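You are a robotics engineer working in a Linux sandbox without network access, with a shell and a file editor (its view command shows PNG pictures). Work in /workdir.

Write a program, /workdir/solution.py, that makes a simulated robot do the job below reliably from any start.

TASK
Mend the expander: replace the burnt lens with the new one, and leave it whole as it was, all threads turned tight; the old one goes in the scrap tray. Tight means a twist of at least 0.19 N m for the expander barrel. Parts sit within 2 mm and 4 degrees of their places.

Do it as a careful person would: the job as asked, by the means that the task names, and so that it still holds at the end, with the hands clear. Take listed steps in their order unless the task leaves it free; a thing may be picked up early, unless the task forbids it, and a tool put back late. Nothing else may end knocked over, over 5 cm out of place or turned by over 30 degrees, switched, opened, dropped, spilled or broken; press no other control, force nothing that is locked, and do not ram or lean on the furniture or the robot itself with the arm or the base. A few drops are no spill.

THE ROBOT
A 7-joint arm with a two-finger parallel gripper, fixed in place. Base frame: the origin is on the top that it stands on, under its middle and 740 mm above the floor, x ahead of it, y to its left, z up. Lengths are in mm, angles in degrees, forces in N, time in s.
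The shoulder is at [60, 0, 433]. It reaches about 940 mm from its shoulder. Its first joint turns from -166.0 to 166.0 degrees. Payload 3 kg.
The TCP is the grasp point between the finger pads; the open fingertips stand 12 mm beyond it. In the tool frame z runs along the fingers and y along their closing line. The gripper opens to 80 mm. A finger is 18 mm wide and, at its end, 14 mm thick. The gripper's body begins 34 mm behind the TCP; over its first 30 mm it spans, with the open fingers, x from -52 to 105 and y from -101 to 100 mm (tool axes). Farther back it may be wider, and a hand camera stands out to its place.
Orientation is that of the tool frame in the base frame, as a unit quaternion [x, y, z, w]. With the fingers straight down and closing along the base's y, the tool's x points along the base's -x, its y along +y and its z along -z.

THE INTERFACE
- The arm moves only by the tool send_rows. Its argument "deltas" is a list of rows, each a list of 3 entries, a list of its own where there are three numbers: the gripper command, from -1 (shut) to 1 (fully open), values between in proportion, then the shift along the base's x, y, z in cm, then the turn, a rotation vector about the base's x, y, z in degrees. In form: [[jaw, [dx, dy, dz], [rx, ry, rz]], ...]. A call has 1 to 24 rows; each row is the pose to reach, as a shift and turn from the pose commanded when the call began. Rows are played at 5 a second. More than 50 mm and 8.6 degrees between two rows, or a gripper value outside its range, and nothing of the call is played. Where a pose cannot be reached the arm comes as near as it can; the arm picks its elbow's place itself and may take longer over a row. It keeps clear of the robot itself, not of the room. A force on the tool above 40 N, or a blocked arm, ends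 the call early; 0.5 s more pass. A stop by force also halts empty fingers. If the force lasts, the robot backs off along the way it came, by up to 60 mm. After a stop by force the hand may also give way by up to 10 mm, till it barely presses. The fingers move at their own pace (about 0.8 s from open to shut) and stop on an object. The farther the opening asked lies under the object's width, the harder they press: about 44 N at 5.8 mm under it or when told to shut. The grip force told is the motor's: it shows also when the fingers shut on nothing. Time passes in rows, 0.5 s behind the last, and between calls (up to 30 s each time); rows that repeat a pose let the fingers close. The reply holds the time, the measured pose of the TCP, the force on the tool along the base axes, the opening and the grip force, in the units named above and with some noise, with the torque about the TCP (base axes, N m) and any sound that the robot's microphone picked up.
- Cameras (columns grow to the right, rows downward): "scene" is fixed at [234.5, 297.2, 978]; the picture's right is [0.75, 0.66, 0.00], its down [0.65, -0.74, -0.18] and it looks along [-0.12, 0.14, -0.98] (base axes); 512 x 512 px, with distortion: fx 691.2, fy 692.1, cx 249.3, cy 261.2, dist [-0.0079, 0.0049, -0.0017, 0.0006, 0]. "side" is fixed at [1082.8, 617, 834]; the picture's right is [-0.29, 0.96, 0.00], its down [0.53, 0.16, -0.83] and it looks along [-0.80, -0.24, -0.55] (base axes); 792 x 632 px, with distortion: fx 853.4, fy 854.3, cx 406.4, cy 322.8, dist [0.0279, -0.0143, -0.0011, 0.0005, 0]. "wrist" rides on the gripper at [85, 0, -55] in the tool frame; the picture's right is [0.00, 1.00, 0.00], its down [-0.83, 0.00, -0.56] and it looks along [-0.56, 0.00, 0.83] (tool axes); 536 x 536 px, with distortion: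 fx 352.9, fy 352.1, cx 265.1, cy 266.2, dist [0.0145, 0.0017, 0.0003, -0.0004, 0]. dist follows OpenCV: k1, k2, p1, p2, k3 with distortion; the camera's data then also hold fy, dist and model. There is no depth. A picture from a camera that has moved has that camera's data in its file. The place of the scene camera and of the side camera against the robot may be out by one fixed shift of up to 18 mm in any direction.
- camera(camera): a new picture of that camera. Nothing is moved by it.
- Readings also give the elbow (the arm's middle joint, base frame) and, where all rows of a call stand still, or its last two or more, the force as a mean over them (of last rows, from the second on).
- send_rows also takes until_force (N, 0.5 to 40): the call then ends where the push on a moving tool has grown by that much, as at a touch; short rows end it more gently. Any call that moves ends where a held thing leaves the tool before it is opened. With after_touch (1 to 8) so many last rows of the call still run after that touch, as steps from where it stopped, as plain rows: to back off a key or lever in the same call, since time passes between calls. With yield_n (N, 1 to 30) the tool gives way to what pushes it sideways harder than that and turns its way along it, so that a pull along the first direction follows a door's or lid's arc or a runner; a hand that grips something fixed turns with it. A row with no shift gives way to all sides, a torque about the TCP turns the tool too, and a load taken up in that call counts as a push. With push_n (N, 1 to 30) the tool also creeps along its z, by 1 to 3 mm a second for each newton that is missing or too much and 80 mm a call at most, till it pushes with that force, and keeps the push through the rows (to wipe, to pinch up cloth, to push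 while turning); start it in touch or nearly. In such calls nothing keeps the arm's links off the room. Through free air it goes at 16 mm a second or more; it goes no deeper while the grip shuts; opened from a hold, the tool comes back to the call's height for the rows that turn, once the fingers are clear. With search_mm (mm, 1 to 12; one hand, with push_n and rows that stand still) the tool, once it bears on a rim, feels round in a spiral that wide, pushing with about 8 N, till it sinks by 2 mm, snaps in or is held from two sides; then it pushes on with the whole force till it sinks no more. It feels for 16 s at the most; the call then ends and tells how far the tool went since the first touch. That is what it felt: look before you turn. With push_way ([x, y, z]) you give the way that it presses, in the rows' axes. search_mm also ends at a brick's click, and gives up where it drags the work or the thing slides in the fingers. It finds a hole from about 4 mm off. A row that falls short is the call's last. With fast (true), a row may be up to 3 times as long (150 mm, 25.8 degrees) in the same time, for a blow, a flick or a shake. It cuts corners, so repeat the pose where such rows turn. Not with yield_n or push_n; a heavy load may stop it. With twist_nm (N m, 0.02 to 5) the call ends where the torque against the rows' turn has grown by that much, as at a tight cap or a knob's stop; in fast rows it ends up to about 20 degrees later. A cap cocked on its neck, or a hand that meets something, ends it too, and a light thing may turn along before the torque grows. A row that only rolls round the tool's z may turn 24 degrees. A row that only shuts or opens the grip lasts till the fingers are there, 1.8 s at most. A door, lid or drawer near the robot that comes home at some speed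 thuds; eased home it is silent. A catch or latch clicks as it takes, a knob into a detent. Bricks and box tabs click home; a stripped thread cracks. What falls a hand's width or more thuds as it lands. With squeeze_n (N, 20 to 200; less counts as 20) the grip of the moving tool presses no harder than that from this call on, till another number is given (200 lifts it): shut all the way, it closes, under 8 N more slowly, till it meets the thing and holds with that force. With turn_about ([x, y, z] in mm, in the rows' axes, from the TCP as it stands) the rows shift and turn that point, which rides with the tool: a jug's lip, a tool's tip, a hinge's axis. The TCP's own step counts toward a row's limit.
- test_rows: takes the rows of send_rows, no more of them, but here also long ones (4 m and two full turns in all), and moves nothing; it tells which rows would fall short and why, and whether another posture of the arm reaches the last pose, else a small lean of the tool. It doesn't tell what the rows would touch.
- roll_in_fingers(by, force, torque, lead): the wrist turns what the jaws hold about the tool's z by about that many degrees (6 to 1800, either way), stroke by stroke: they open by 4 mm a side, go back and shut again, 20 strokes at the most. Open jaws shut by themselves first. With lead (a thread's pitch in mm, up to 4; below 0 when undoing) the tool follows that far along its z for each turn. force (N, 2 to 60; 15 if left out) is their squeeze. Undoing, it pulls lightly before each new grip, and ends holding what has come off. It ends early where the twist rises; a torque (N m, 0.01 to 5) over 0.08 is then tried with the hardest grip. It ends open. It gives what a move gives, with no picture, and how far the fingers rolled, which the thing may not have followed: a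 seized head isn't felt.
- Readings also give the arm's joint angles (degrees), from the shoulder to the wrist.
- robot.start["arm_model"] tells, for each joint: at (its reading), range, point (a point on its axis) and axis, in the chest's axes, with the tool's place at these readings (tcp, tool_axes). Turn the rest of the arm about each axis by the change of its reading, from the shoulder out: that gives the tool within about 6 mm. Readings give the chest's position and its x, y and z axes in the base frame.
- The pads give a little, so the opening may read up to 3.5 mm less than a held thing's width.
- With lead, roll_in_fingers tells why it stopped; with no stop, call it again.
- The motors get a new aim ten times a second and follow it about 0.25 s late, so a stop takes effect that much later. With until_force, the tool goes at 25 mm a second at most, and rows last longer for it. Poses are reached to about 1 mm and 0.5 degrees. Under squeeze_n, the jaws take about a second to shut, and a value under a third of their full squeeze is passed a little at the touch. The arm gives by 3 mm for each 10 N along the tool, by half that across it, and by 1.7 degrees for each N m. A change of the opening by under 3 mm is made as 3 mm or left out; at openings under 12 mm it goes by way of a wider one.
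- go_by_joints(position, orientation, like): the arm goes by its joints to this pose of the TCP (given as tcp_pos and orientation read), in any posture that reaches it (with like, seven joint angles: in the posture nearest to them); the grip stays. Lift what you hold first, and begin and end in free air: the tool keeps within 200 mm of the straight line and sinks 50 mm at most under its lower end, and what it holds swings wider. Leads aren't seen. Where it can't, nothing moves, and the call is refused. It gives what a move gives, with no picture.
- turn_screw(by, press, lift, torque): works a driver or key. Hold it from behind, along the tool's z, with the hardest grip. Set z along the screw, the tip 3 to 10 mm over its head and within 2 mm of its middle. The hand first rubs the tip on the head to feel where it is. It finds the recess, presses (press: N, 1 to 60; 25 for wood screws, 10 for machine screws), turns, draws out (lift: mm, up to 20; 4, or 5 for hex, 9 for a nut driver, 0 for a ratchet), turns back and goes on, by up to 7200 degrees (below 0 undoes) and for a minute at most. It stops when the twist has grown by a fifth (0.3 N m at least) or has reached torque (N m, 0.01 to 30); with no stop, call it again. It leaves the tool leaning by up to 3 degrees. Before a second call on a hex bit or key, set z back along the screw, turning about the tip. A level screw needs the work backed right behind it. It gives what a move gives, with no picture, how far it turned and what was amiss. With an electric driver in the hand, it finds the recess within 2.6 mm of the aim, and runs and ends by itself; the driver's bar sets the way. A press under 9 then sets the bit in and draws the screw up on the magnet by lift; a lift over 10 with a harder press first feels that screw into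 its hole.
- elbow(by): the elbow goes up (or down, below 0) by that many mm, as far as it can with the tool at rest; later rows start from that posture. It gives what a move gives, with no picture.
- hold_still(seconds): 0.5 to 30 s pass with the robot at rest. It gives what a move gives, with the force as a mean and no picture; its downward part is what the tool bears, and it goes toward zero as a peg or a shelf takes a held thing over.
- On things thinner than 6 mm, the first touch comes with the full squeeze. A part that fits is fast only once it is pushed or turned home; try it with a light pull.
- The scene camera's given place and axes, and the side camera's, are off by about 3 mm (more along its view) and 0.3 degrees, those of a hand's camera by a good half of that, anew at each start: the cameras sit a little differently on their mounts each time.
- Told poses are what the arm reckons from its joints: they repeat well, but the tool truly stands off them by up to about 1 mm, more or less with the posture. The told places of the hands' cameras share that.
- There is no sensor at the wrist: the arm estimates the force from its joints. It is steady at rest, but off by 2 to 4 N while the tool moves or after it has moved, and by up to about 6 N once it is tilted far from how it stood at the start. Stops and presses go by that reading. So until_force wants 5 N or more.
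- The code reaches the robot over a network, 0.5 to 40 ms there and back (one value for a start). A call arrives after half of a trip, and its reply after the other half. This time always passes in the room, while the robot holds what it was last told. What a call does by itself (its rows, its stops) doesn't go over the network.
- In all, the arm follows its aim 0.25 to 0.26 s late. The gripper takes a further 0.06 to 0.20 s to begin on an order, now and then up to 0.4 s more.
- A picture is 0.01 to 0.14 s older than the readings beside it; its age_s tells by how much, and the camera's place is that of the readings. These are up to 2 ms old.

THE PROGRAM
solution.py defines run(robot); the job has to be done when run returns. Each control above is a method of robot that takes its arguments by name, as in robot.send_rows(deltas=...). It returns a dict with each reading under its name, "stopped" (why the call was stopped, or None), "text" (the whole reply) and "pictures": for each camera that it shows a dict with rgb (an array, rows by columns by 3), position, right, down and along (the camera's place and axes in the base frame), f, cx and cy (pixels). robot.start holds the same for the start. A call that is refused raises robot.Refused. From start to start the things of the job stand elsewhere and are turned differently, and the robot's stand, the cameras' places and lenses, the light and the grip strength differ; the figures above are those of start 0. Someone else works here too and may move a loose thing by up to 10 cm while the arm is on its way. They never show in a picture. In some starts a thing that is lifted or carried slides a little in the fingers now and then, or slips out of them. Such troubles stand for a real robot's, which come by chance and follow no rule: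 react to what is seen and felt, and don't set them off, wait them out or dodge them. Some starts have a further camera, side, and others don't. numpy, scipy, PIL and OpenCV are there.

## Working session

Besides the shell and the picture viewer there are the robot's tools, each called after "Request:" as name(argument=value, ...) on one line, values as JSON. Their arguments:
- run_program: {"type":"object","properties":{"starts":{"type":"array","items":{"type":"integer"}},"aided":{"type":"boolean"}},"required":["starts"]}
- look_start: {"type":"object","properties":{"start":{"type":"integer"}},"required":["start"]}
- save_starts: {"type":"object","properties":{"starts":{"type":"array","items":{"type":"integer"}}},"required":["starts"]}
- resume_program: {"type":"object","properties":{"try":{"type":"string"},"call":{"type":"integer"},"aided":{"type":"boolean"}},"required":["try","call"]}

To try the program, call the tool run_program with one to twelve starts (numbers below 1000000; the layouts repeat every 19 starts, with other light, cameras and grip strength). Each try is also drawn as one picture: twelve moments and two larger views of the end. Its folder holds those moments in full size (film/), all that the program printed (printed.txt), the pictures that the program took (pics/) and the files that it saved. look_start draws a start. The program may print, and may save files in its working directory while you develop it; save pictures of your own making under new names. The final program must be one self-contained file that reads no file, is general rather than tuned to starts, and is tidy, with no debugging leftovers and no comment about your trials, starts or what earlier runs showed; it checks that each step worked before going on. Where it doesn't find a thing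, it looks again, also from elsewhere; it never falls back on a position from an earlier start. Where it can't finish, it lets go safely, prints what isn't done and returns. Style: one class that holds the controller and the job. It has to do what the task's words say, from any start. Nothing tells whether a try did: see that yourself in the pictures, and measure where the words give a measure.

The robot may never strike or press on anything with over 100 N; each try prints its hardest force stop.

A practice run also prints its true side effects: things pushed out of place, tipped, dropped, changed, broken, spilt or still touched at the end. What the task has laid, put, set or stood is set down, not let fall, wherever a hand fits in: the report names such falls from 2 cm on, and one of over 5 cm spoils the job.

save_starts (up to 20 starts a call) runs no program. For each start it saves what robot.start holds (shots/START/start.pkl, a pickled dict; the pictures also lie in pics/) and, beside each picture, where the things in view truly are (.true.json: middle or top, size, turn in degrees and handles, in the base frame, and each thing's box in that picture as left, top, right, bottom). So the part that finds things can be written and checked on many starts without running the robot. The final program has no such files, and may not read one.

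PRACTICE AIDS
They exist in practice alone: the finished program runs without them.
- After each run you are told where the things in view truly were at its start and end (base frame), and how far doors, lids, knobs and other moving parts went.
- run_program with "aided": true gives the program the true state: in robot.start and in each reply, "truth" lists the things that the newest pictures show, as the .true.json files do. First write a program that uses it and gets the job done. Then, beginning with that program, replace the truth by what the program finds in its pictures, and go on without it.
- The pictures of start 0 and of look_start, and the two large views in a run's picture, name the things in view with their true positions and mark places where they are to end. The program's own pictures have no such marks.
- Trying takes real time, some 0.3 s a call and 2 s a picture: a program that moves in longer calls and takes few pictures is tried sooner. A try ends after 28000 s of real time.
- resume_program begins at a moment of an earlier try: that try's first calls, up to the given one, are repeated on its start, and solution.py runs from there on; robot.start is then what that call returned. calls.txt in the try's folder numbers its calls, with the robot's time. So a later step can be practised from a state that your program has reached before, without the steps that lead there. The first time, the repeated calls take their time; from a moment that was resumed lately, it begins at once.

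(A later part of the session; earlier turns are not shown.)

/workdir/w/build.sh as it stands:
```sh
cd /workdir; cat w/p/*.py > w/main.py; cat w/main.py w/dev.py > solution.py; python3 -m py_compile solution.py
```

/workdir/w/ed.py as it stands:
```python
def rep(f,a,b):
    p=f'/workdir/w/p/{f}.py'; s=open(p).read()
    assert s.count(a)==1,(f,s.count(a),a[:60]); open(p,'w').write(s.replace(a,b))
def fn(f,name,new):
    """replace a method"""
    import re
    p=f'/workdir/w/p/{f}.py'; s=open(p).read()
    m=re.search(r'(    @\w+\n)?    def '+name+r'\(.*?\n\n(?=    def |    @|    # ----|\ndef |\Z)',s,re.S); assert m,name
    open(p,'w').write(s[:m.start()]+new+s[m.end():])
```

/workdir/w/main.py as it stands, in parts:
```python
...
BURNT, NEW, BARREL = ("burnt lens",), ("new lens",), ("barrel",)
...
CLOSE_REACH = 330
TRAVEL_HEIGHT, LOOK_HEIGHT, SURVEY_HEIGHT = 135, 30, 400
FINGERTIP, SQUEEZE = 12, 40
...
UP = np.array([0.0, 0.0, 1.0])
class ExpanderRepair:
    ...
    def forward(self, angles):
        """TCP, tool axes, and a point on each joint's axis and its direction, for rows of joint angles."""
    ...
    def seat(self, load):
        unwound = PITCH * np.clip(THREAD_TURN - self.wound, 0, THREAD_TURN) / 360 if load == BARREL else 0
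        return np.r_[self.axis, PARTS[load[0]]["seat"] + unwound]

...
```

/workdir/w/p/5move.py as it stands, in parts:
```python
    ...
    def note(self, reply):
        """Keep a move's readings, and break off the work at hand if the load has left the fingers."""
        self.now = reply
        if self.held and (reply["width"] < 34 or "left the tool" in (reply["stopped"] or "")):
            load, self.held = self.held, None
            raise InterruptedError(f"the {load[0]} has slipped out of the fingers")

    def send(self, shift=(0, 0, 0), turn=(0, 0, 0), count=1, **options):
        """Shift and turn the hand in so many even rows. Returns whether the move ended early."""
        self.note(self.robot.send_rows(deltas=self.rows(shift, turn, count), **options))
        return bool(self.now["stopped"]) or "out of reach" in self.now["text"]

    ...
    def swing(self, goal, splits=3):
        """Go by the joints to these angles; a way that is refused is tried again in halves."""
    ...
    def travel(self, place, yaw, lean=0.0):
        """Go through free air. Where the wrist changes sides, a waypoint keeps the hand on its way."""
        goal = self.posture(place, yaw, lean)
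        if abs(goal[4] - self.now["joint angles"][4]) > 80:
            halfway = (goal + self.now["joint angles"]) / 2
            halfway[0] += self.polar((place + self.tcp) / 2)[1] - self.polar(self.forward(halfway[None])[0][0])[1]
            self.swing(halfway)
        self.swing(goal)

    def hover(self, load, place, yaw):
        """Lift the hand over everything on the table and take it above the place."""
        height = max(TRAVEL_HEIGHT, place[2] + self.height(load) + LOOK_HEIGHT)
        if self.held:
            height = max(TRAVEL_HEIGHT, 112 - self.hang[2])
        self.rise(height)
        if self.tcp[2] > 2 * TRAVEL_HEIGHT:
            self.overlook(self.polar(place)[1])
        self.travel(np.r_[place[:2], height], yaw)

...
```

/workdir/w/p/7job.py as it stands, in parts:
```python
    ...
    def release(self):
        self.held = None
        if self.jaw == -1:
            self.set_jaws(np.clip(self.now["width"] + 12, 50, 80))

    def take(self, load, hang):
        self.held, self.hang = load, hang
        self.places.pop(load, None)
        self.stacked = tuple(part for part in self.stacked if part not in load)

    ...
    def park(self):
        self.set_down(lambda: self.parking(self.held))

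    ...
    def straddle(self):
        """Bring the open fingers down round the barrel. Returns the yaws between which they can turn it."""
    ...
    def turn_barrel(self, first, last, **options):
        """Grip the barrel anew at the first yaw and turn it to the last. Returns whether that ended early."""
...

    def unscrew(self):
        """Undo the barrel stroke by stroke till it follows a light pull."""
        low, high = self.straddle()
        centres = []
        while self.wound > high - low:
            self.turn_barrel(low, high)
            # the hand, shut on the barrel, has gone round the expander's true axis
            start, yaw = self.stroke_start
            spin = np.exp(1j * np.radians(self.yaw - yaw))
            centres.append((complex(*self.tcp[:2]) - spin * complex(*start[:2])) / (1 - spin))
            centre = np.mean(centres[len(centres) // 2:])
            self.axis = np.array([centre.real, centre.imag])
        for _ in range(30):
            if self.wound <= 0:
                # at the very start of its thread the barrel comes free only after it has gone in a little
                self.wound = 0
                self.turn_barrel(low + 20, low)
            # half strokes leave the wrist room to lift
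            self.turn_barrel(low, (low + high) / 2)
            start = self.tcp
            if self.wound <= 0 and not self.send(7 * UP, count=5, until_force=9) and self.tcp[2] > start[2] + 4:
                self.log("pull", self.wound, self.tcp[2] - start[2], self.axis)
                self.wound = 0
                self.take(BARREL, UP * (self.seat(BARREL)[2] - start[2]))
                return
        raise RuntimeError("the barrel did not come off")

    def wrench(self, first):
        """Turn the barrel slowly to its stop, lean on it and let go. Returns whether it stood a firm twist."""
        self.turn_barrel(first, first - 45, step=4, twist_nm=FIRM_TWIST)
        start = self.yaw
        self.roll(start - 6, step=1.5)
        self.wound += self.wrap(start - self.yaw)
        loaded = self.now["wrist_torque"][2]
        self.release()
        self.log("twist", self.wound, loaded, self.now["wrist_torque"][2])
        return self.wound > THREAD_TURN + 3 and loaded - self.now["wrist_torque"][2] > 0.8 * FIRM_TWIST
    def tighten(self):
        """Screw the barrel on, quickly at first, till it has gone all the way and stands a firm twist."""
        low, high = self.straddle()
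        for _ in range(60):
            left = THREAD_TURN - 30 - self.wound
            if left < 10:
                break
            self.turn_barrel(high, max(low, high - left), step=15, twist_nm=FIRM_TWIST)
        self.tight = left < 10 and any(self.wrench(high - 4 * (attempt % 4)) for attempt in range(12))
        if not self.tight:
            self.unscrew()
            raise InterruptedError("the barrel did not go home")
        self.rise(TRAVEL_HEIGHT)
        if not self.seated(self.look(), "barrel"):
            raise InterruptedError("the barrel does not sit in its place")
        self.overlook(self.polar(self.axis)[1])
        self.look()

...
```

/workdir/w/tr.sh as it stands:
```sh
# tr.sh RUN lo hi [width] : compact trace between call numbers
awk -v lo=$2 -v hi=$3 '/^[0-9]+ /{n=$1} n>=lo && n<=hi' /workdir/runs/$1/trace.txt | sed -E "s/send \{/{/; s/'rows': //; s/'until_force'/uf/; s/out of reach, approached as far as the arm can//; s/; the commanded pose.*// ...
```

```bash
cd /workdir; python3 w/dip.py 039 038; sh w/tr.sh 039_start62 0 140 200 | tail -130
```

```text
B 64
  lowest near axis [('start62', 104, 102), ('start6', 185, 103), ('start5', 96, 104), ('start6', 70, 105), ('start7', 218, 105), ('start3', 193, 106), ('start56', 69, 106), ('start3', 70, 106)]
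  lowest [('start62', 105, 100, 0, 14), ('start62', 104, 100, 0, 11), ('start6', 185, 102, 2, 13), ('start5', 96, 102, 1, 11), ('start6', 184, 103, 0, 17), ('start5', 97, 103, 0, 15), ('start62', 106, 103, 0, 14), ('start6', 70, 103, 1, 13)]
L 224
  lowest near axis [('start8', 110, 103), ('start1', 139, 103), ('start0', 110, 103), ('start57', 148, 103), ('start9', 144, 104), ('start4', 110, 104), ('start55', 109, 104), ('start49', 109, 104)]
  lowest [('start4', 110, 100, 1, 13), ('start4', 111, 100, 0, 19), ('start5', 140, 101, 1, 12), ('start5', 141, 101, 0, 17), ('start1', 138, 101, 0, 15), ('start1', 139, 101, 0, 10), ('start8', 110, 101, 1, 13), ('start8', 111, 101, 0, 18)]
- 480
  lowest near axis [('start54', 142, 113), ('start51', 140, 114), ('start1', 149, 115), ('start55', 140, 115), ('start0', 149, 115), ('start9', 200, 116), ('start2', 173, 117), ('start7', 176, 117)]
  lowest [('start4', 122, 106, 6, 17), ('start4', 121, 109, 0, 17), ('start54', 142, 111, 6, 16), ('start7', 104, 111, 5, 14), ('start6', 169, 111, 6, 17), ('start51', 140, 112, 3, 11), ('start55', 121, 112, 4, 14), ('start6', 170, 113, 0, 17)]
19 {(2,0.68,[0.0,0.0,0.0])} R44 t26.7 p[129.0,263.9,137.0] yaw 134.2 tilt 0.1 F[0.7,-0.5,-1.7] w67.0 0.1 q[89,21,-24,148,-143,-14,-102]  
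20 go_b {} R45 t28.6 p[128.6,265.9,136.6] yaw 85.2 tilt 0.1 F[0.2,-0.2,-0.2] w67.0 0.1 q[88,21,-22,147,-146,-14,-50]  
21 {uf: 8,(10,0.68,[0.1,0.1,-49.1])} R47 t31.1 p[129.0,266.2,88.2] yaw 85.4 tilt 0.2 F[-0.3,-0.6,0.9] w67.0 0.0 q[73,29,-8,145,-143,-6,-55]  
22 {(3,0.68,[0.0,0.0,0.0],[-0.0,-0.1,-52.6])} R49 t32.4 p[129.0,266.2,88.0] yaw 32.6 tilt 0.3 F[0.4,-1.3,-0.8] w67.0 0.1 q[64,27,-4,151,-119,-2,-33]  
23 {(1,0.68,[-0.3,-0.2,-0.5])} R50 t33.1 p[129.3,266.3,87.9] yaw 32.6 tilt 0.1 F[0.4,-1.1,-1.5] w67.0 0.1 q[64,27,-4,151,-119,-2,-33]  
24 {'squeeze_n': 40,(2,-1.0,[0.0,0.0,0.0])} R53 t34.9 p[128.6,266.2,87.1] yaw 33.8 tilt 0.1 F[1.4,-4.3,-1.1] w52.9 41.7 q[64,27,-4,151,-119,-2,-33]  
25 {(6,-1.0,[0.0,0.0,0.0],[0.2,0.1,104.0])} R54 t35.8 p[128.7,266.1,86.9] yaw 38.1 tilt 0.1 F[-7.9,-0.3,12.4] w52.9 42.4 q[65,27,-5,151,-120,-2,-36] stopped in row 2: the force on the tool passed its 
26 {(2,np.float64(0.62),[0.0,0.0,0.0])} R56 t37.3 p[128.8,265.8,86.7] yaw 38.2 tilt 0.3 F[-0.1,-0.7,-0.2] w64.9 0.0 q[65,27,-5,151,-120,-3,-36]  
27 {(1,np.float64(0.62),[0.0,0.0,0.0],[-0.0,-0.0,-5.4])} R57 t38.0 p[128.8,265.7,87.3] yaw 32.9 tilt 0.3 F[2.1,0.4,-0.2] w64.9 0.0 q[64,27,-4,151,-118,-2,-34]  
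28 {(1,np.float64(0.62),[1.2,1.8,0.2])} R57 t38.7 p[129.3,267.9,87.0] yaw 32.9 tilt 0.3 F[0.7,0.3,-0.6] w64.9 0.0 q[65,27,-5,151,-117,-2,-35]  
29 {'squeeze_n': 40,(2,-1.0,[0.0,0.0,0.0])} R59 t39.8 p[129.4,266.6,86.7] yaw 33.2 tilt 0.3 F[9.3,-9.6,-16.7] w53.5 41.7 q[64,27,-4,151,-118,-2,-34]  
30 {(6,-1.0,[0.0,0.0,0.0],[-0.5,0.1,104.6])} R62 t41.5 p[129.3,266.6,86.8] yaw 137.5 tilt 0.3 F[-3.7,-7.7,13.5] w52.9 39.2 q[74,29,-8,145,-143,-6,-107]  
31 {(2,np.float64(0.62),[0.0,0.0,0.0])} R65 t43.4 p[129.3,266.6,86.7] yaw 137.3 tilt 0.3 F[0.5,0.0,0.7] w64.9 0.0 q[74,29,-8,145,-143,-6,-107]  
32 {(6,np.float64(0.62),[0.0,0.0,0.0],[0.0,-0.5,-104.5])} R67 t45.1 p[129.4,267.3,87.6] yaw 32.4 tilt 0.2 F[-0.4,0.7,0.4] w64.9 0.1 q[52,26,5,154,-108,2,-47]  
33 {(1,np.float64(0.62),[-0.0,-0.7,0.2])} R67 t45.8 p[129.9,266.9,87.7] yaw 33.4 tilt 0.2 F[-0.4,1.0,0.0] w64.9 0.2 q[52,26,4,154,-108,2,-48]  
34 {'squeeze_n': 40,(2,-1.0,[0.0,0.0,0.0])} R69 t47.4 p[130.0,267.0,87.6] yaw 33.4 tilt 0.2 F[-1.8,3.6,0.7] w53.8 41.7 q[52,26,5,154,-108,2,-48]  
35 {(6,-1.0,[0.0,0.0,0.0],[0.4,0.1,104.4])} R72 t49.1 p[129.0,266.9,87.8] yaw 137.9 tilt 0.2 F[-5.3,-4.0,14.7] w53.8 42.3 q[73,29,-7,145,-143,-6,-107]  
36 {(2,np.float64(0.64),[0.0,0.0,0.0])} R75 t50.7 p[128.9,266.8,87.8] yaw 137.9 tilt 0.2 F[0.2,-0.5,-0.6] w65.7 0.1 q[73,29,-7,145,-143,-6,-107]  
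37 {(6,np.float64(0.64),[0.0,0.0,0.0],[-0.4,0.2,-105.1])} R76 t52.4 p[129.4,267.2,87.3] yaw 32.3 tilt 0.1 F[0.1,-0.3,0.6] w65.7 0.0 q[49,26,7,154,-108,3,-47]  
38 {(1,np.float64(0.64),[0.0,-0.6,0.8])} R76 t53.1 p[129.9,266.4,88.3] yaw 33.1 tilt 0.2 F[-0.1,0.1,-0.6] w65.7 0.1 q[49,26,7,155,-108,3,-48]  
39 {'squeeze_n': 40,(2,-1.0,[0.0,0.0,0.0])} R79 t54.9 p[129.7,266.7,88.4] yaw 33.1 tilt 0.0 F[2.7,3.0,-4.1] w53.5 42.3 q[49,26,7,155,-108,3,-48]  
40 {(6,-1.0,[0.0,0.0,0.0],[-0.0,-0.0,104.7])} R83 t56.6 p[129.0,266.8,88.7] yaw 137.7 tilt 0.0 F[-6.0,7.5,-4.0] w53.5 41.3 q[73,28,-8,146,-140,-6,-111]  
41 {(2,np.float64(0.64),[0.0,0.0,0.0])} R84 t58.1 p[129.1,266.8,88.6] yaw 137.5 tilt 0.0 F[1.1,0.9,-1.3] w65.5 0.0 q[73,29,-8,146,-140,-6,-111]  
42 {(6,np.float64(0.64),[0.0,0.0,0.0],[0.0,0.0,-104.8])} R85 t59.9 p[130.1,266.5,87.9] yaw 32.6 tilt 0.1 F[0.0,0.6,0.2] w65.5 0.1 q[48,26,8,155,-108,4,-48]  
43 {(1,np.float64(0.64),[-0.7,0.0,0.5])} R87 t60.6 p[128.5,266.1,89.1] yaw 33.4 tilt 0.4 F[1.7,-0.2,-0.6] w65.5 0.0 q[48,26,8,155,-107,3,-49]  
44 {'squeeze_n': 40,(2,-1.0,[0.0,0.0,0.0])} R90 t62.2 p[129.2,266.6,89.2] yaw 33.2 tilt 0.3 F[-0.8,4.2,-0.2] w52.9 41.9 q[48,26,7,155,-106,3,-50]  
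45 {(6,-1.0,[0.0,0.0,0.0],[0.3,0.3,104.5])} R93 t63.9 p[129.7,266.3,89.5] yaw 138.1 tilt 0.1 F[2.0,3.7,0.8] w52.9 41.2 q[73,28,-8,146,-138,-6,-114]  
46 {(2,np.float64(0.62),[0.0,0.0,0.0])} R96 t65.4 p[129.7,266.3,89.4] yaw 138.1 tilt 0.1 F[1.1,-1.6,0.3] w64.9 0.0 q[72,28,-8,146,-138,-6,-114]  
47 {(6,np.float64(0.62),[0.0,0.0,0.0],[-0.1,-0.2,-105.3])} R98 t67.1 p[129.2,266.3,88.7] yaw 32.0 tilt 0.2 F[0.8,0.5,-0.5] w64.9 0.1 q[46,26,10,155,-108,4,-48]  
48 {(1,np.float64(0.62),[0.3,0.3,-0.0])} R99 t67.8 p[129.3,266.4,88.8] yaw 33.2 tilt 0.3 F[0.4,0.6,0.7] w64.9 0.0 q[46,26,10,155,-108,4,-49]  
49 {'squeeze_n': 40,(2,-1.0,[0.0,0.0,0.0])} R101 t69.6 p[128.9,266.4,88.9] yaw 33.2 tilt 0.3 F[-1.3,-0.5,9.6] w53.8 41.9 q[46,26,10,155,-108,4,-48]  
50 {(6,-1.0,[0.0,0.0,0.0],[-0.3,-0.3,104.5])} R104 t71.3 p[129.7,266.3,89.3] yaw 138.1 tilt 0.1 F[0.1,1.9,0.4] w53.8 42.3 q[72,28,-9,147,-134,-5,-118]  
51 {(2,np.float64(0.64),[0.0,0.0,0.0])} R106 t72.4 p[129.7,266.3,89.3] yaw 138.1 tilt 0.1 F[0.7,-1.0,1.1] w65.7 0.1 q[72,28,-9,147,-134,-5,-118]  
52 {(6,np.float64(0.64),[0.0,0.0,0.0],[0.2,-0.1,-105.3])} R107 t74.1 p[128.8,266.8,88.9] yaw 32.2 tilt 0.6 F[1.7,0.5,-0.2] w65.7 0.0 q[48,25,8,155,-106,4,-49]  
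53 {(1,np.float64(0.64),[0.6,-0.2,0.1])} R108 t74.8 p[130.2,266.6,89.0] yaw 33.1 tilt 0.5 F[1.1,0.6,-1.3] w65.7 0.0 q[47,26,8,155,-108,3,-49]  
54 {'squeeze_n': 40,(2,-1.0,[0.0,0.0,0.0])} R110 t76.6 p[130.0,267.0,89.1] yaw 33.1 tilt 0.4 F[0.8,-0.8,14.4] w53.8 42.2 q[48,26,8,155,-107,3,-50]  
55 {(6,-1.0,[0.0,0.0,0.0],[0.7,-0.0,104.7])} R114 t78.3 p[129.0,266.9,89.4] yaw 138.1 tilt 0.4 F[-6.5,1.5,15.6] w53.8 41.7 q[72,28,-8,146,-138,-6,-114]  
56 {(2,np.float64(0.64),[0.0,0.0,0.0])} R116 t79.9 p[128.9,266.8,89.4] yaw 138.1 tilt 0.4 F[-0.1,-0.6,0.0] w65.7 0.0 q[72,28,-8,146,-138,-6,-114]  
57 {(6,np.float64(0.64),[0.0,0.0,0.0],[-0.7,0.0,-105.3])} R117 t81.6 p[130.3,266.4,88.7] yaw 32.2 tilt 0.2 F[1.2,-0.2,-0.1] w65.7 0.1 q[46,26,9,155,-106,4,-50]  
58 {(1,np.float64(0.64),[-0.9,0.2,0.6])} R118 t82.3 p[129.5,266.5,89.5] yaw 33.5 tilt 0.4 F[1.2,0.7,-0.2] w65.7 0.0 q[45,26,10,155,-108,4,-49]  
59 {'squeeze_n': 40,(2,-1.0,[0.0,0.0,0.0])} R121 t84.1 p[129.3,266.6,89.5] yaw 33.5 tilt 0.2 F[-2.8,3.6,3.9] w52.9 42.1 q[46,26,9,155,-107,4,-50]  
60 {(6,-1.0,[0.0,0.0,0.0],[0.3,-0.1,104.3])} R125 t85.8 p[129.6,266.4,89.9] yaw 137.5 tilt 0.1 F[-1.4,5.4,-4.5] w52.9 41.8 q[72,28,-8,147,-135,-6,-118]  
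61 {(2,np.float64(0.62),[0.0,0.0,0.0])} R126 t87.3 p[129.6,266.4,89.8] yaw 137.5 tilt 0.1 F[1.6,-0.1,-1.2] w64.9 0.1 q[72,28,-8,147,-134,-6,-118]  
62 {(6,np.float64(0.62),[0.0,0.0,0.0],[-0.2,0.1,-104.8])} R129 t89.0 p[129.1,266.5,89.4] yaw 32.4 tilt 0.0 F[1.0,-0.1,-0.6] w64.9 0.1 q[45,26,11,155,-106,5,-50]  
63 {(1,np.float64(0.62),[0.4,0.1,0.1])} R129 t89.7 p[129.0,266.6,89.4] yaw 33.2 tilt 0.0 F[0.8,-0.1,0.0] w64.9 0.0 q[45,26,10,155,-107,5,-50]  
64 {'squeeze_n': 40,(2,-1.0,[0.0,0.0,0.0])} R132 t91.3 p[129.8,267.0,89.4] yaw 33.2 tilt 0.0 F[0.4,7.0,-9.3] w53.8 42.6 q[45,26,10,155,-106,4,-51]  
65 {(6,-1.0,[0.0,0.0,0.0],[-0.0,-0.0,104.6])} R135 t93.0 p[129.1,266.9,89.8] yaw 137.9 tilt 0.1 F[2.4,0.7,-2.8] w53.8 42.0 q[71,28,-9,148,-132,-5,-121]  
66 {(2,np.float64(0.64),[0.0,0.0,0.0])} R136 t94.1 p[129.1,266.9,89.7] yaw 137.9 tilt 0.1 F[1.3,-0.8,-1.5] w65.7 0.0 q[71,28,-9,148,-132,-5,-121]  
67 {(6,np.float64(0.64),[0.0,0.0,0.0],[-0.2,0.1,-105.1])} R138 t95.8 p[129.5,266.3,89.3] yaw 32.4 tilt 0.1 F[0.2,-0.3,-0.8] w65.7 0.1 q[44,26,11,155,-106,5,-51]  
68 {(1,np.float64(0.64),[-0.0,0.3,0.5])} R138 t96.5 p[129.3,267.4,90.3] yaw 32.8 tilt 0.2 F[1.0,0.1,-1.3] w65.7 0.1 q[45,25,10,155,-105,4,-52]  
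69 {'squeeze_n': 40,(2,-1.0,[0.0,0.0,0.0])} R141 t98.3 p[129.6,266.9,90.1] yaw 33.2 tilt 0.1 F[-2.3,3.9,-0.7] w53.5 42.1 q[45,25,10,155,-106,4,-52]  
70 {(6,-1.0,[0.0,0.0,0.0],[0.2,0.1,104.6])} R144 t100.0 p[128.9,267.0,90.4] yaw 137.7 tilt 0.1 F[-0.1,4.3,-6.5] w53.5 42.0 q[71,27,-9,148,-130,-5,-123]  
71 {(2,np.float64(0.64),[0.0,0.0,0.0])} R146 t101.5 p[129.0,267.0,90.4] yaw 137.7 tilt 0.1 F[0.6,0.9,0.0] w65.5 0.1 q[71,28,-9,148,-130,-5,-123]  
72 {(6,np.float64(0.64),[0.0,0.0,0.0],[-0.2,0.1,-104.9])} R147 t103.2 p[129.2,266.9,89.9] yaw 32.7 tilt 0.2 F[-0.4,0.7,0.0] w65.5 0.0 q[43,26,12,155,-106,5,-51]  
73 {(1,np.float64(0.64),[0.2,-0.3,0.2])} R147 t103.9 p[129.2,267.0,89.9] yaw 32.8 tilt 0.2 F[-0.4,0.3,-0.3] w65.5 0.1 q[43,26,12,155,-107,5,-51]  
74 {'squeeze_n': 40,(2,-1.0,[0.0,0.0,0.0])} R150 t105.7 p[129.4,266.6,89.9] yaw 32.7 tilt 0.0 F[-1.5,3.2,1.2] w52.9 42.2 q[43,26,12,156,-106,5,-51]  
75 {(6,-1.0,[0.0,0.0,0.0],[-0.0,-0.0,105.1])} R154 t107.4 p[129.6,266.5,90.2] yaw 137.7 tilt 0.2 F[-0.6,-3.6,11.2] w52.9 41.6 q[69,27,-8,150,-125,-4,-130]  
76 {(2,np.float64(0.62),[0.0,0.0,0.0])} R156 t109.0 p[129.6,266.5,90.0] yaw 137.5 tilt 0.2 F[-1.0,0.0,0.8] w64.9 0.0 q[69,27,-8,150,-125,-4,-130]  
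77 {(6,np.float64(0.62),[0.0,0.0,0.0],[-0.4,0.2,-104.7])} R157 t110.8 p[129.3,266.7,90.2] yaw 32.9 tilt 0.5 F[0.7,0.8,-0.8] w64.9 0.1 q[43,26,12,156,-105,5,-52]  
78 {(1,np.float64(0.62),[0.1,-0.1,0.2])} R159 t111.5 p[129.5,266.6,90.1] yaw 33.0 tilt 0.1 F[0.2,0.7,0.0] w64.9 0.0 q[43,26,12,156,-106,5,-51]  
79 {'squeeze_n': 40,(2,-1.0,[0.0,0.0,0.0])} R161 t113.3 p[129.5,266.6,90.1] yaw 33.1 tilt 0.0 F[-1.9,-2.5,11.5] w53.8 41.9 q[43,26,12,156,-106,5,-51]  
80 {(6,-1.0,[0.0,0.0,0.0],[-0.0,-0.0,104.7])} R164 t115.0 p[129.4,266.6,90.4] yaw 138.1 tilt 0.2 F[-0.1,-1.7,3.2] w53.8 41.9 q[69,27,-8,150,-124,-4,-132]  
81 {(2,np.float64(0.64),[0.0,0.0,0.0])} R165 t116.5 p[129.4,266.5,90.4] yaw 138.1 tilt 0.2 F[1.5,-0.3,-0.8] w65.7 0.1 q[69,27,-8,150,-124,-4,-132]  
82 {(6,np.float64(0.64),[0.0,0.0,0.0],[-0.3,-0.1,-105.3])} R167 t118.3 p[129.6,266.6,90.2] yaw 32.5 tilt 0.5 F[1.4,1.2,-0.9] w65.7 0.1 q[43,26,12,156,-104,5,-53]  
83 {(1,np.float64(0.64),[-0.1,0.0,0.5])} R168 t119.0 p[129.9,266.5,91.3] yaw 32.6 tilt 0.3 F[2.0,1.2,-0.8] w65.7 0.0 q[42,25,12,156,-106,5,-52]  
84 {'squeeze_n': 40,(2,-1.0,[0.0,0.0,0.0])} R170 t120.6 p[129.6,266.7,91.2] yaw 32.6 tilt 0.4 F[-0.5,-0.8,7.9] w53.8 41.8 q[42,25,13,156,-106,6,-51]  
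85 {(6,-1.0,[0.0,0.0,0.0],[-0.5,-0.4,105.2])} R173 t122.3 p[129.2,266.8,91.5] yaw 138.1 tilt 0.1 F[-0.1,-1.9,17.9] w53.8 41.3 q[70,27,-9,150,-121,-4,-134]  
86 {(2,np.float64(0.64),[0.0,0.0,0.0])} R175 t124.2 p[129.2,266.8,91.4] yaw 138.1 tilt 0.1 F[-0.4,0.6,-0.8] w65.7 0.1 q[70,27,-9,150,-121,-4,-134]  
87 {(6,np.float64(0.64),[0.0,0.0,0.0],[-0.1,-0.2,-105.3])} R176 t126.0 p[130.0,266.4,90.8] yaw 32.5 tilt 0.6 F[0.0,0.0,-0.7] w65.7 0.0 q[44,25,11,156,-103,5,-54]  
88 {(1,np.float64(0.64),[-0.6,0.2,0.2])} R177 t126.7 p[128.8,267.2,91.0] yaw 33.1 tilt 0.1 F[0.1,0.1,-1.6] w65.7 0.1 q[44,25,11,156,-105,5,-52]  
89 {'squeeze_n': 40,(2,-1.0,[0.0,0.0,0.0])} R179 t128.0 p[129.2,266.5,90.9] yaw 33.1 tilt 0.1 F[-1.1,4.2,-0.7] w52.9 41.4 q[44,25,11,156,-105,5,-52]  
90 {(6,-1.0,[0.0,0.0,0.0],[0.2,0.1,104.7])} R183 t129.7 p[129.5,266.5,91.1] yaw 137.5 tilt 0.2 F[-0.3,-3.6,17.9] w52.9 41.9 q[70,27,-9,149,-127,-5,-127]  
91 {(2,np.float64(0.62),[0.0,0.0,0.0])} R185 t131.6 p[129.4,266.4,91.1] yaw 137.5 tilt 0.1 F[0.8,0.5,-0.8] w64.9 0.0 q[70,27,-9,149,-127,-5,-127]  
92 {(6,np.float64(0.62),[0.0,0.0,0.0],[-0.2,0.1,-104.8])} R186 t133.3 p[129.1,266.8,91.0] yaw 32.6 tilt 0.3 F[0.8,1.0,0.3] w64.9 0.0 q[43,25,12,156,-105,6,-51]  
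93 {(1,np.float64(0.62),[0.3,-0.2,0.3])} R188 t134.0 p[128.7,266.8,91.3] yaw 32.9 tilt 0.3 F[1.1,0.5,0.4] w64.9 0.1 q[43,25,12,156,-105,5,-52]  
94 {'squeeze_n': 40,(2,-1.0,[0.0,0.0,0.0])} R190 t135.6 p[129.8,267.0,91.5] yaw 33.1 tilt 0.2 F[3.1,-0.1,12.1] w53.8 42.5 q[43,25,12,156,-105,5,-52]  
95 {(3,-1.0,[0.0,0.0,0.0],[0.1,-0.1,52.2])} R192 t136.7 p[129.4,267.1,91.7] yaw 85.2 tilt 0.2 F[-4.5,9.2,-0.6] w53.8 41.2 q[57,25,0,154,-109,0,-97]  
96 {(2,np.float64(0.64),[0.0,0.0,0.0])} R194 t138.7 p[129.3,267.0,91.6] yaw 85.4 tilt 0.0 F[-0.1,0.1,0.7] w65.7 0.0 q[57,25,0,154,-109,0,-98]  
97 {(3,np.float64(0.64),[0.0,0.0,0.0],[0.0,0.0,-52.6])} R195 t139.8 p[129.1,266.4,91.2] yaw 32.5 tilt 0.2 F[-2.0,0.0,0.1] w65.7 0.0 q[43,25,12,156,-106,5,-50]  
98 {(1,np.float64(0.64),[0.3,0.2,0.2])} R196 t140.4 p[130.0,266.7,91.3] yaw 32.9 tilt 0.4 F[-1.3,0.1,0.2] w65.7 0.0 q[43,25,12,156,-106,5,-51]  
99 {'squeeze_n': 40,(2,-1.0,[0.0,0.0,0.0])} R199 t141.8 p[129.8,267.0,91.3] yaw 33.0 tilt 0.2 F[-0.5,-4.9,17.9] w52.9 41.8 q[43,25,12,156,-106,5,-51]  
100 {(3,-1.0,[0.0,0.0,0.0],[0.1,-0.2,52.3])} R201 t142.8 p[129.6,266.8,91.6] yaw 85.5 tilt 0.4 F[-2.1,-0.6,0.7] w52.7 42.0 q[55,25,2,154,-110,1,-97]  
101 {uf: 9,(5,-1.0,[0.0,0.0,7.0])} R204 t144.4 p[129.7,267.1,98.1] yaw 85.4 tilt 0.3 F[1.1,-1.1,-2.2] w52.7 42.2 q[57,23,0,155,-107,0,-100]  
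  # pull -29.87 6.5 [129.42 266.63]
102 {(4,-1.0,[0.0,0.0,71.5])} R209 t146.2 p[129.4,266.4,170.1] yaw 85.2 tilt 0.3 F[1.2,0.2,-2.9] w52.7 41.8 q[118,21,-55,151,-130,-23,-66]  
103 go_by_joints REFUSED it found no way there; nothing moved
104 go_b {} R216 t147.5 p[148.2,342.8,161.7] yaw 63.5 tilt 10.7 F[0.1,-2.1,-1.8] w52.7 41.7 q[100,18,-38,151,-104,-13,-73]  
105 go_b {} R220 t149.0 p[209.1,378.0,164.8] yaw 39.7 tilt 14.2 F[1.6,1.0,-1.8] w52.7 42.1 q[84,15,-25,153,-69,-4,-89]  
106 go_b {} R225 t151.3 p[236.2,356.5,169.6] yaw 3.7 tilt 0.1 F[-0.4,-0.4,-2.9] w52.7 41.6 q[62,10,1,155,0,14,-119]  
107 test_rows {(8,-1.0,[-0.1,-0.5,-115.1])} every row is in reach
108 camera []
  # hold barrel -2.5 [  0.    0.  -57.6]
109 {uf: 8,(21,-1.0,[-0.1,-0.5,-101.0])} R235 t156.3 p[236.3,355.6,68.5] yaw 3.8 tilt 0.1 F[1.3,-0.6,-2.5] w52.7 41.3 q[62,31,0,150,-2,-1,-118]  
110 {uf: 6,(13,-1.0,[-0.2,0.4,-14.4])} R240 t159.4 p[236.2,356.3,57.3] yaw 3.9 tilt 0.0 F[-0.4,1.2,-0.6] w52.7 41.4 q[63,33,0,149,-3,-2,-117] stopped in row 13: FORCE
  # lowered barrel [236.1  356.01   0.  ] -0.3
111 {(2,np.float64(0.62),[0.0,0.0,0.0])} R242 t160.5 p[236.2,356.3,57.3] yaw 3.9 tilt 0.0 F[0.0,1.3,-0.8] w64.9 0.1 q[63,33,0,149,-3,-2,-117]  
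112 {(4,np.float64(0.62),[0.0,0.0,77.7])} R243 t161.8 p[235.8,355.2,134.6] yaw 3.9 tilt 0.1 F[0.5,0.4,-0.4] w64.9 0.1 q[60,17,2,154,-4,8,-117]  
113 camera []
114 {(2,0.35,[0.0,0.0,0.0])} R245 t163.5 p[235.8,355.4,134.3] yaw 3.9 tilt 0.0 F[0.4,0.4,-0.3] w53.8 0.1 q[60,17,2,154,-4,8,-117]  
115 go_b {} R247 t165.9 p[204.5,366.3,139.0] yaw 31.4 tilt 10.2 F[1.1,-2.0,-1.5] w53.8 0.0 q[63,19,-7,150,-76,-2,-77]  
116 go_b {} R249 t168.2 p[129.3,266.9,135.1] yaw 75.6 tilt 0.2 F[0.7,-0.4,-0.2] w53.8 0.1 q[86,21,-20,147,-146,-13,-39]  
117 test_rows {(5,0.35,[0.1,-0.3,-62.1])} every row is in reach
118 camera []
119 {uf: 10,(1,0.35,[0.1,-0.3,-3.1])} R252 t169.4 p[129.6,266.0,131.9] yaw 74.9 tilt 0.3 F[1.1,-0.4,1.2] w53.8 0.1 q[87,22,-20,147,-146,-14,-39]  
120 camera []
  # inspect spacer [129.42 266.63  50.  ] [0. 0. 0.] 0.0
121 {(1,0.35,[0.0,0.0,3.1])} R254 t170.7 p[129.3,266.0,135.2] yaw 75.0 tilt 0.3 F[-0.5,-0.5,0.4] w53.8 0.1 q[88,22,-21,147,-147,-14,-38]  
122 go_b {} R255 t171.5 p[129.6,266.8,134.7] yaw 75.3 tilt 0.0 F[0.5,-0.7,-1.3] w53.8 0.1 q[87,21,-20,147,-146,-14,-39]  
123 test_rows {(5,0.35,[-0.2,-0.2,-61.7])} every row is in reach
124 camera []
125 {uf: 10,(1,0.35,[-0.2,-0.2,-2.7])} R258 t172.7 p[129.2,266.6,132.6] yaw 75.4 tilt 0.0 F[0.3,-1.4,-0.4] w53.8 0.0 q[86,22,-20,147,-146,-13,-39]  
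126 camera []
  # inspect spacer [129.42 266.63  50.  ] [0. 0. 0.] 0.0
127 go_b {} R260 t173.9 p[129.7,266.5,134.6] yaw 75.3 tilt 0.0 F[0.6,-1.0,-0.6] w53.8 0.1 q[87,21,-20,147,-146,-14,-39]  
128 test_rows {(5,0.35,[-0.3,0.1,-61.6])} every row is in reach
129 camera []
130 {uf: 10,(1,0.35,[-0.3,0.1,-2.6])} R263 t175.1 p[129.3,266.8,132.5] yaw 75.5 tilt 0.0 F[1.3,-0.4,-0.4] w53.8 0.1 q[86,22,-20,147,-146,-13,-40]  
131 camera []
  # inspect spacer [129.42 266.63  50.  ] [0. 0. 0.] 0.0
132 go_b {} R266 t176.4 p[129.5,266.8,134.9] yaw 75.3 tilt 0.0 F[0.8,0.0,-0.2] w53.8 0.1 q[87,21,-20,147,-146,-14,-39]  
133 test_rows {(5,0.35,[-0.1,-0.2,-61.9])} every row is in reach
134 camera []
135 {uf: 10,(1,0.35,[-0.1,-0.2,-2.9])} R269 t177.6 p[129.1,266.8,132.7] yaw 75.4 tilt 0.0 F[1.2,0.7,-0.4] w53.8 0.0 q[87,22,-20,147,-146,-13,-39]  
136 camera []
  # inspect spacer [129.42 266.63  50.  ] [0. 0. 0.] 0.0
  # MISHAP the spacer could not be taken where it was
137 camera []
138 {(1,0.35,[0.0,0.0,8.3])} R275 t179.3 p[129.4,266.5,140.3] yaw 75.3 tilt 0.0 F[1.0,0.8,-1.1] w53.8 0.1 q[89,21,-22,147,-147,-14,-38]  
139 go_b {} R276 t180.2 p[129.8,266.8,141.2] yaw 85.5 tilt 0.2 F[0.2,0.1,0.0] w53.8 0.1 q[87,20,-20,147,-151,-14,-44]  
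140 {(2,0.35,[-0.4,-0.2,44.8])} R276 t181.1 p[129.2,266.0,185.7] yaw 85.4 tilt 0.3 F[1.6,-0.7,0.1] w53.8 0.0 q[106,15,-38,148,-153,-21,-40]  
```

```bash
cd /workdir; for r in 039_start57 039_start65 039_start66 038_start9 038_start8 038_start0 038_start5; do n=$(awk '/^[0-9]+ /{n=$1} /# pull/{print n; exit}' runs/$r/trace.txt); echo == $r; sh w/tr.sh $r $((n-2)) $((n+4)) 190 | sed -E 's/R[0-9]+ //; s/np.float64//'; done
```

```text
== 039_start57
100 {'squeeze_n': 40,(2,-1.0,[0.0,0.0,0.0])} t146.7 p[93.1,301.8,91.8] yaw 5.8 tilt 0.2 F[-3.1,2.9,-0.5] w53.5 40.9 q[73,25,-5,154,-89,-2,-27]  
101 {(5,-1.0,[0.0,0.0,0.0],[-0.2,0.2,85.0])} t148.2 p[93.6,301.6,91.7] yaw 90.6 tilt 0.2 F[2.7,-3.4,14.0] w53.5 40.8 q[75,25,-7,154,-92,-3,-110]  
102 {uf: 9,(5,-1.0,[0.0,0.0,7.0])} t149.8 p[93.4,301.5,98.3] yaw 90.5 tilt 0.1 F[0.2,1.5,-2.7] w53.5 40.8 q[73,23,-6,156,-84,-2,-117]  
  # pull -64.66 6.6 [ 93.68 301.68]
103 {(4,-1.0,[0.0,0.0,71.4])} t152.0 p[93.2,302.0,170.4] yaw 90.6 tilt 0.1 F[0.4,-0.4,-2.2] w53.5 40.5 q[29,1,52,172,-7,7,-181]  
104 go_b {} t155.9 p[178.9,312.4,177.9] yaw 34.7 tilt 11.2 F[-1.9,0.7,-1.7] w53.5 40.7 q[43,7,8,164,-75,-4,-87]  
105 go_by_joints REFUSED it found no way there; nothing moved
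106 go_b {} t157.7 p[174.6,269.7,167.9] yaw 17.6 tilt 9.4 F[-0.9,0.8,-2.2] w53.5 41.0 q[61,10,-15,160,-109,-10,-40]  
== 039_start65
64 {'squeeze_n': 40,(2,-1.0,[0.0,0.0,0.0])} t103.1 p[93.2,301.8,91.3] yaw 6.3 tilt 0.3 F[0.5,-3.0,-1.0] w53.8 22.1 q[104,31,-33,152,-91,-16,-19]  
65 {(5,-1.0,[0.0,0.0,0.0],[-0.4,0.3,84.5])} t104.6 p[93.3,302.3,91.9] yaw 90.4 tilt 0.3 F[1.0,-2.7,-0.6] w53.8 22.0 q[91,30,-18,143,-127,-11,-67]  
66 {uf: 9,(5,-1.0,[0.0,0.0,7.0])} t106.1 p[93.1,302.5,98.1] yaw 91.0 tilt 0.3 F[-0.6,-1.1,-2.9] w53.8 22.2 q[93,29,-21,144,-127,-12,-67]  
  # pull -4.41 6.2 [ 93.67 302.01]
67 {(4,-1.0,[0.0,0.0,71.8])} t107.5 p[93.2,302.0,170.3] yaw 90.8 tilt 0.3 F[-0.7,-1.7,-1.7] w53.8 21.8 q[118,22,-43,144,-140,-24,-51]  
68 go_b {} t109.4 p[224.3,163.8,169.9] yaw 27.1 tilt 0.2 F[0.2,-0.7,-1.6] w53.8 21.9 q[76,12,-41,156,-147,-16,-23]  
69 test_rows {(8,-1.0,[-0.4,0.3,-115.4])} every row is in reach
70 camera []
  # hold barrel 0.5 [  0.    0.  -57.9]
== 039_start66
76 {'squeeze_n': 40,(2,-1.0,[0.0,0.0,0.0])} t113.1 p[94.7,301.9,91.1] yaw 6.1 tilt 0.2 F[0.0,1.8,2.0] w53.9 22.4 q[102,31,-32,153,-88,-16,-23]  
77 {(5,-1.0,[0.0,0.0,0.0],[0.2,-0.2,84.8])} t114.6 p[94.4,302.3,91.2] yaw 90.6 tilt 0.2 F[-0.8,1.2,2.8] w53.9 23.0 q[89,30,-17,144,-126,-10,-69]  
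78 {uf: 9,(5,-1.0,[0.0,0.0,7.0])} t116.2 p[94.1,302.4,98.7] yaw 90.6 tilt 0.2 F[1.1,0.5,-0.2] w53.9 23.0 q[92,29,-20,144,-127,-12,-68]  
  # pull -4.44 7.5 [ 94.01 302.02]
79 {(4,-1.0,[0.0,0.0,70.5])} t117.5 p[94.7,302.3,168.8] yaw 90.6 tilt 0.1 F[0.4,-1.0,-1.0] w53.9 22.8 q[117,22,-43,144,-139,-23,-52]  
80 go_b {} t119.3 p[223.7,188.3,169.4] yaw 37.1 tilt 0.2 F[-0.8,-0.4,-2.0] w53.9 22.8 q[79,15,-39,153,-147,-17,-27]  
81 test_rows {(8,-1.0,[0.3,-0.1,-114.9])} every row is in reach
82 camera []
  # hold barrel -1.25 [  0.    0.  -57.2]
== 038_start9
59 {'squeeze_n': 40,(2,-1.0,[0.0,0.0,0.0])} t100.2 p[93.6,302.4,90.8] yaw 6.9 tilt 0.3 F[0.8,-1.8,2.3] w53.0 37.1 q[91,24,-16,163,-41,-10,-70]  
60 {(9,-1.0,[0.0,0.0,0.0],[-0.3,-0.7,169.2])} t102.5 p[95.0,302.6,91.2] yaw 176.0 tilt 0.1 F[6.7,-0.3,1.2] w53.0 36.7 q[89,30,-18,144,-125,-11,-156]  
61 {uf: 9,(5,-1.0,[0.0,0.0,7.0])} t103.7 p[95.0,302.7,91.2] yaw 176.2 tilt 0.1 F[2.3,-2.9,2.9] w53.0 36.8 q[89,30,-17,144,-125,-11,-156] stopped in row 3: FORCE
  # pull 81.63 0.0 True [ 94.31 302.53]
62 {(2,(0.62),[0.0,0.0,0.0])} t104.8 p[93.7,303.0,90.6] yaw 175.9 tilt 0.5 F[2.0,-1.3,-1.6] w65.0 0.0 q[89,30,-17,144,-125,-10,-155]  
63 {(9,(0.62),[0.0,0.0,0.0],[1.1,1.0,-169.8])} t107.2 p[94.3,303.0,91.3] yaw 5.6 tilt 1.0 F[0.1,-0.3,-0.7] w65.0 0.1 q[67,25,0,153,-97,0,-21]  
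64 {(1,(0.62),[0.0,-0.5,-0.0])} t107.9 p[93.1,301.9,91.1] yaw 6.4 tilt 0.1 F[1.1,0.1,-1.4] w65.0 0.1 q[68,25,-1,154,-91,0,-28]  
65 {'squeeze_n': 40,(2,-1.0,[0.0,0.0,0.0])} t110.0 p[93.1,302.2,91.2] yaw 6.5 tilt 0.2 F[-0.4,-4.5,12.3] w53.8 37.1 q[67,25,-1,154,-91,0,-28]  
== 038_start8
59 {'squeeze_n': 40,(2,-1.0,[0.0,0.0,0.0])} t99.4 p[94.1,302.0,91.0] yaw 6.0 tilt 0.1 F[-1.3,3.0,7.5] w52.8 35.2 q[103,31,-32,152,-91,-16,-20]  
60 {(9,-1.0,[0.0,0.0,0.0],[-0.0,0.3,169.9])} t101.7 p[93.5,301.9,91.1] yaw 176.3 tilt 0.3 F[-3.2,-3.1,1.5] w52.8 34.2 q[87,31,-12,140,-144,-11,-134]  
61 {uf: 9,(5,-1.0,[0.0,0.0,7.0])} t102.4 p[93.5,302.0,91.1] yaw 176.3 tilt 0.4 F[-2.4,-2.8,8.7] w52.8 35.1 q[87,31,-12,140,-144,-11,-135] stopped in row 1: FORCE
  # pull 80.14 0.0 True [ 93.88 301.97]
62 {(2,(0.62),[0.0,0.0,0.0])} t103.9 p[93.6,302.0,91.0] yaw 176.3 tilt 0.4 F[-1.6,-0.8,-0.9] w65.0 0.1 q[87,31,-12,140,-144,-11,-135]  
63 {(9,(0.62),[0.0,0.0,0.0],[-1.0,-0.3,-170.5])} t106.2 p[94.0,301.6,90.6] yaw 5.0 tilt 0.7 F[-1.2,0.6,0.2] w65.0 0.0 q[105,32,-35,152,-89,-18,-20]  
64 {(1,(0.62),[-0.1,0.4,0.7])} t106.9 p[93.8,302.7,92.1] yaw 6.2 tilt 0.3 F[-1.3,-0.5,1.4] w65.0 0.1 q[106,32,-35,151,-93,-18,-17]  
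65 {'squeeze_n': 40,(2,-1.0,[0.0,0.0,0.0])} t108.5 p[94.1,302.0,91.8] yaw 6.1 tilt 0.4 F[-2.2,-0.7,5.2] w53.8 35.0 q[106,32,-35,151,-93,-18,-17]  
== 038_start0
59 {'squeeze_n': 40,(2,-1.0,[0.0,0.0,0.0])} t102.6 p[93.1,301.9,90.2] yaw 6.4 tilt 0.1 F[1.1,1.0,0.0] w53.8 43.8 q[89,24,-13,164,-33,-10,-76]  
60 {(9,-1.0,[0.0,0.0,0.0],[0.3,0.0,169.7])} t105.0 p[94.9,302.0,90.9] yaw 176.6 tilt 0.3 F[5.9,5.8,-6.4] w53.8 44.0 q[89,29,-19,147,-113,-10,-170]  
61 {uf: 9,(5,-1.0,[0.0,0.0,7.0])} t105.7 p[94.9,302.1,90.9] yaw 176.9 tilt 0.6 F[-0.3,0.4,17.4] w53.8 43.7 q[89,29,-19,147,-113,-11,-170] stopped in row 1: FORCE
  # pull 82.1 0.0 True [ 94.   301.93]
62 {(2,(0.64),[0.0,0.0,0.0])} t106.8 p[94.2,301.5,90.7] yaw 176.3 tilt 0.4 F[2.1,-0.9,0.1] w65.7 0.0 q[90,29,-20,147,-113,-11,-170]  
63 {(9,(0.64),[0.0,0.0,0.0],[-1.0,-0.3,-170.3])} t109.2 p[94.2,301.2,90.9] yaw 5.6 tilt 0.6 F[-0.3,1.5,-0.1] w65.7 0.0 q[87,24,-14,163,-40,-9,-70]  
64 {(1,(0.64),[-0.2,0.7,0.4])} t109.9 p[93.3,302.1,91.7] yaw 6.1 tilt 0.1 F[1.2,1.8,-1.1] w65.7 0.1 q[89,24,-15,163,-40,-9,-70]  
65 {'squeeze_n': 40,(2,-1.0,[0.0,0.0,0.0])} t111.5 p[93.4,301.8,91.6] yaw 6.5 tilt 0.1 F[-0.3,2.5,-7.6] w53.5 43.7 q[90,24,-15,163,-40,-9,-70]  
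== 038_start5
79 {'squeeze_n': 40,(2,-1.0,[0.0,0.0,0.0])} t117.1 p[129.2,266.3,90.6] yaw 33.0 tilt 0.0 F[1.4,-1.5,-0.7] w53.8 35.9 q[46,25,9,155,-106,4,-50]  
80 {(6,-1.0,[0.0,0.0,0.0],[-0.0,-0.0,104.7])} t118.8 p[129.8,266.4,90.9] yaw 137.8 tilt 0.1 F[0.4,-3.5,6.3] w53.8 35.6 q[71,27,-9,149,-127,-5,-127]  
81 {uf: 9,(5,-1.0,[0.0,0.0,7.0])} t119.5 p[129.8,266.4,90.9] yaw 137.8 tilt 0.0 F[-0.5,-4.0,11.0] w53.8 35.2 q[71,27,-9,149,-127,-5,-127] stopped in row 1: FORCE
  # pull 183.85 0.0 True [129.56 266.69]
82 {(2,(0.64),[0.0,0.0,0.0])} t121.9 p[129.7,266.4,90.8] yaw 137.7 tilt 0.0 F[-1.0,-0.7,-1.4] w65.8 0.0 q[71,27,-9,149,-127,-5,-127]  
83 {(6,(0.64),[0.0,0.0,0.0],[0.0,0.0,-105.0])} t123.6 p[128.7,266.6,90.7] yaw 32.2 tilt 0.1 F[-1.2,-0.6,-0.4] w65.8 0.1 q[44,25,11,156,-106,5,-50]  
84 {(1,(0.64),[0.9,0.1,0.3])} t124.3 p[130.0,266.8,91.5] yaw 33.0 tilt 0.0 F[-2.2,-0.5,-0.7] w65.8 0.1 q[44,25,11,156,-105,5,-52]  
85 {'squeeze_n': 40,(2,-1.0,[0.0,0.0,0.0])} t126.1 p[129.7,267.0,91.3] yaw 33.1 tilt 0.4 F[-2.1,-3.4,10.4] w52.8 35.6 q[45,25,10,156,-104,4,-53]  
```

```bash
cd /workdir/w; cat > e.py <<'E'
from ed import *
rep('0head','TRAVEL_HEIGHT, LOOK_HEIGHT, SURVEY_HEIGHT = 135, 30, 400','''# heights of the TCP; that of a carried load's foot; and what a waypoint gets for the sag of the way
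TRAVEL_HEIGHT, LOOK_HEIGHT, SURVEY_HEIGHT = 140, 30, 400
CARRY_HEIGHT, SAG = 122, 20''')
fn('5move','swing','''    def swing(self, goal, lift=0, splits=3):
        """Go by the joints to these angles, or that much higher; a way that is refused is tried again in halves."""
        tcp, tool, _, _ = self.forward(goal[None])
        try:
            self.note(self.robot.go_by_joints(position=(tcp[0] + lift * UP).tolist(), like=goal.tolist(),
                                              orientation=Rotation.from_matrix(tool[0]).as_quat().tolist()))
        except self.robot.Refused:
            if not splits:
                raise
            self.swing((goal + self.now["joint angles"]) / 2, SAG, splits - 1)
            self.swing(goal, lift, splits - 1)
        if self.now["stopped"]:
            raise InterruptedError("the arm met something on its way")

''')
rep('5move','            self.swing(halfway)\n','            self.swing(halfway, SAG)\n')
rep('5move','112 - self.hang[2]','CARRY_HEIGHT - self.hang[2]')
fn('7job','unscrew','''    def unscrew(self):
        """Undo the barrel to the last part of its thread. The hand, shut on it, goes round the true axis."""
        low, high = self.straddle()
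        centres = []
        for _ in range(60):
            if self.wound <= high - low:
                return
            if not self.turn_barrel(low, high):
                start, yaw = self.stroke_start
                spin = np.exp(1j * np.radians(self.yaw - yaw))
                centres.append((complex(*self.tcp[:2]) - spin * complex(*start[:2])) / (1 - spin))
                centre = np.mean(centres[len(centres) // 2:])
                self.axis = np.array([centre.real, centre.imag])
        raise RuntimeError("the barrel does not turn")

    def take_off(self):
        """From a fresh posture, go on undoing the barrel in short strokes till it follows a light pull."""
        self.release()
        low, high = self.straddle()
        last = (low + high) / 2
        first = max(low, last - 60)
        for _ in range(30):
            if self.wound <= 0:
                # at the very start of its thread the barrel comes free only after it has gone in a little
                self.wound = 0
                self.turn_barrel(first + 20, first)
            self.turn_barrel(first, last)
            start = self.tcp
            if self.wound <= 0 and not self.send(7 * UP, count=5, until_force=9) and self.tcp[2] > start[2] + 4:
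                self.log("pull", self.wound, self.tcp[2] - start[2], self.axis)
                self.wound = 0
                self.take(BARREL, UP * (self.seat(BARREL)[2] - start[2]))
                return
        raise RuntimeError("the barrel did not come off")

''')
rep('7job','''            self.unscrew()
            raise Int''','''            self.unscrew()
            self.take_off()
            raise Int''')
rep('7job','''            self.unscrew()
            self.park()''','''            self.unscrew()
            self.take_off()
            self.park()''')
E
python3 e.py; sh build.sh; grep -n "def stroke" -A12 p/4room.py | head -3; grep -h "# pull" /workdir/runs/039*/trace.txt
```

```text
67:    def stroke(self):
68-        """The widest span of yaws, short of half a turn, through which the hand can turn the barrel."""
69-        tcp = self.seat(BARREL) + UP * PARTS["barrel"]["grip"]
  # pull -6.34 7.3 [  97.25 -280.  ]
  # pull -6.18 6.8 [153.15 329.99]
  # pull -3.59 5.3 [280.08  47.06]
  # pull -5.46 6.5 [  97.42 -280.03]
  # pull -42.39 6.2 [200.14 195.98]
  # pull -2.45 7.0 [  96.8  -279.97]
  # pull -4.56 6.4 [  96.99 -280.02]
  # pull -5.68 6.5 [280.08  96.88]
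  # pull -64.66 6.6 [ 93.68 301.68]
  # pull -29.87 6.5 [129.42 266.63]
  # pull -4.41 6.2 [ 93.67 302.01]
  # pull -4.44 7.5 [ 94.01 302.02]
```

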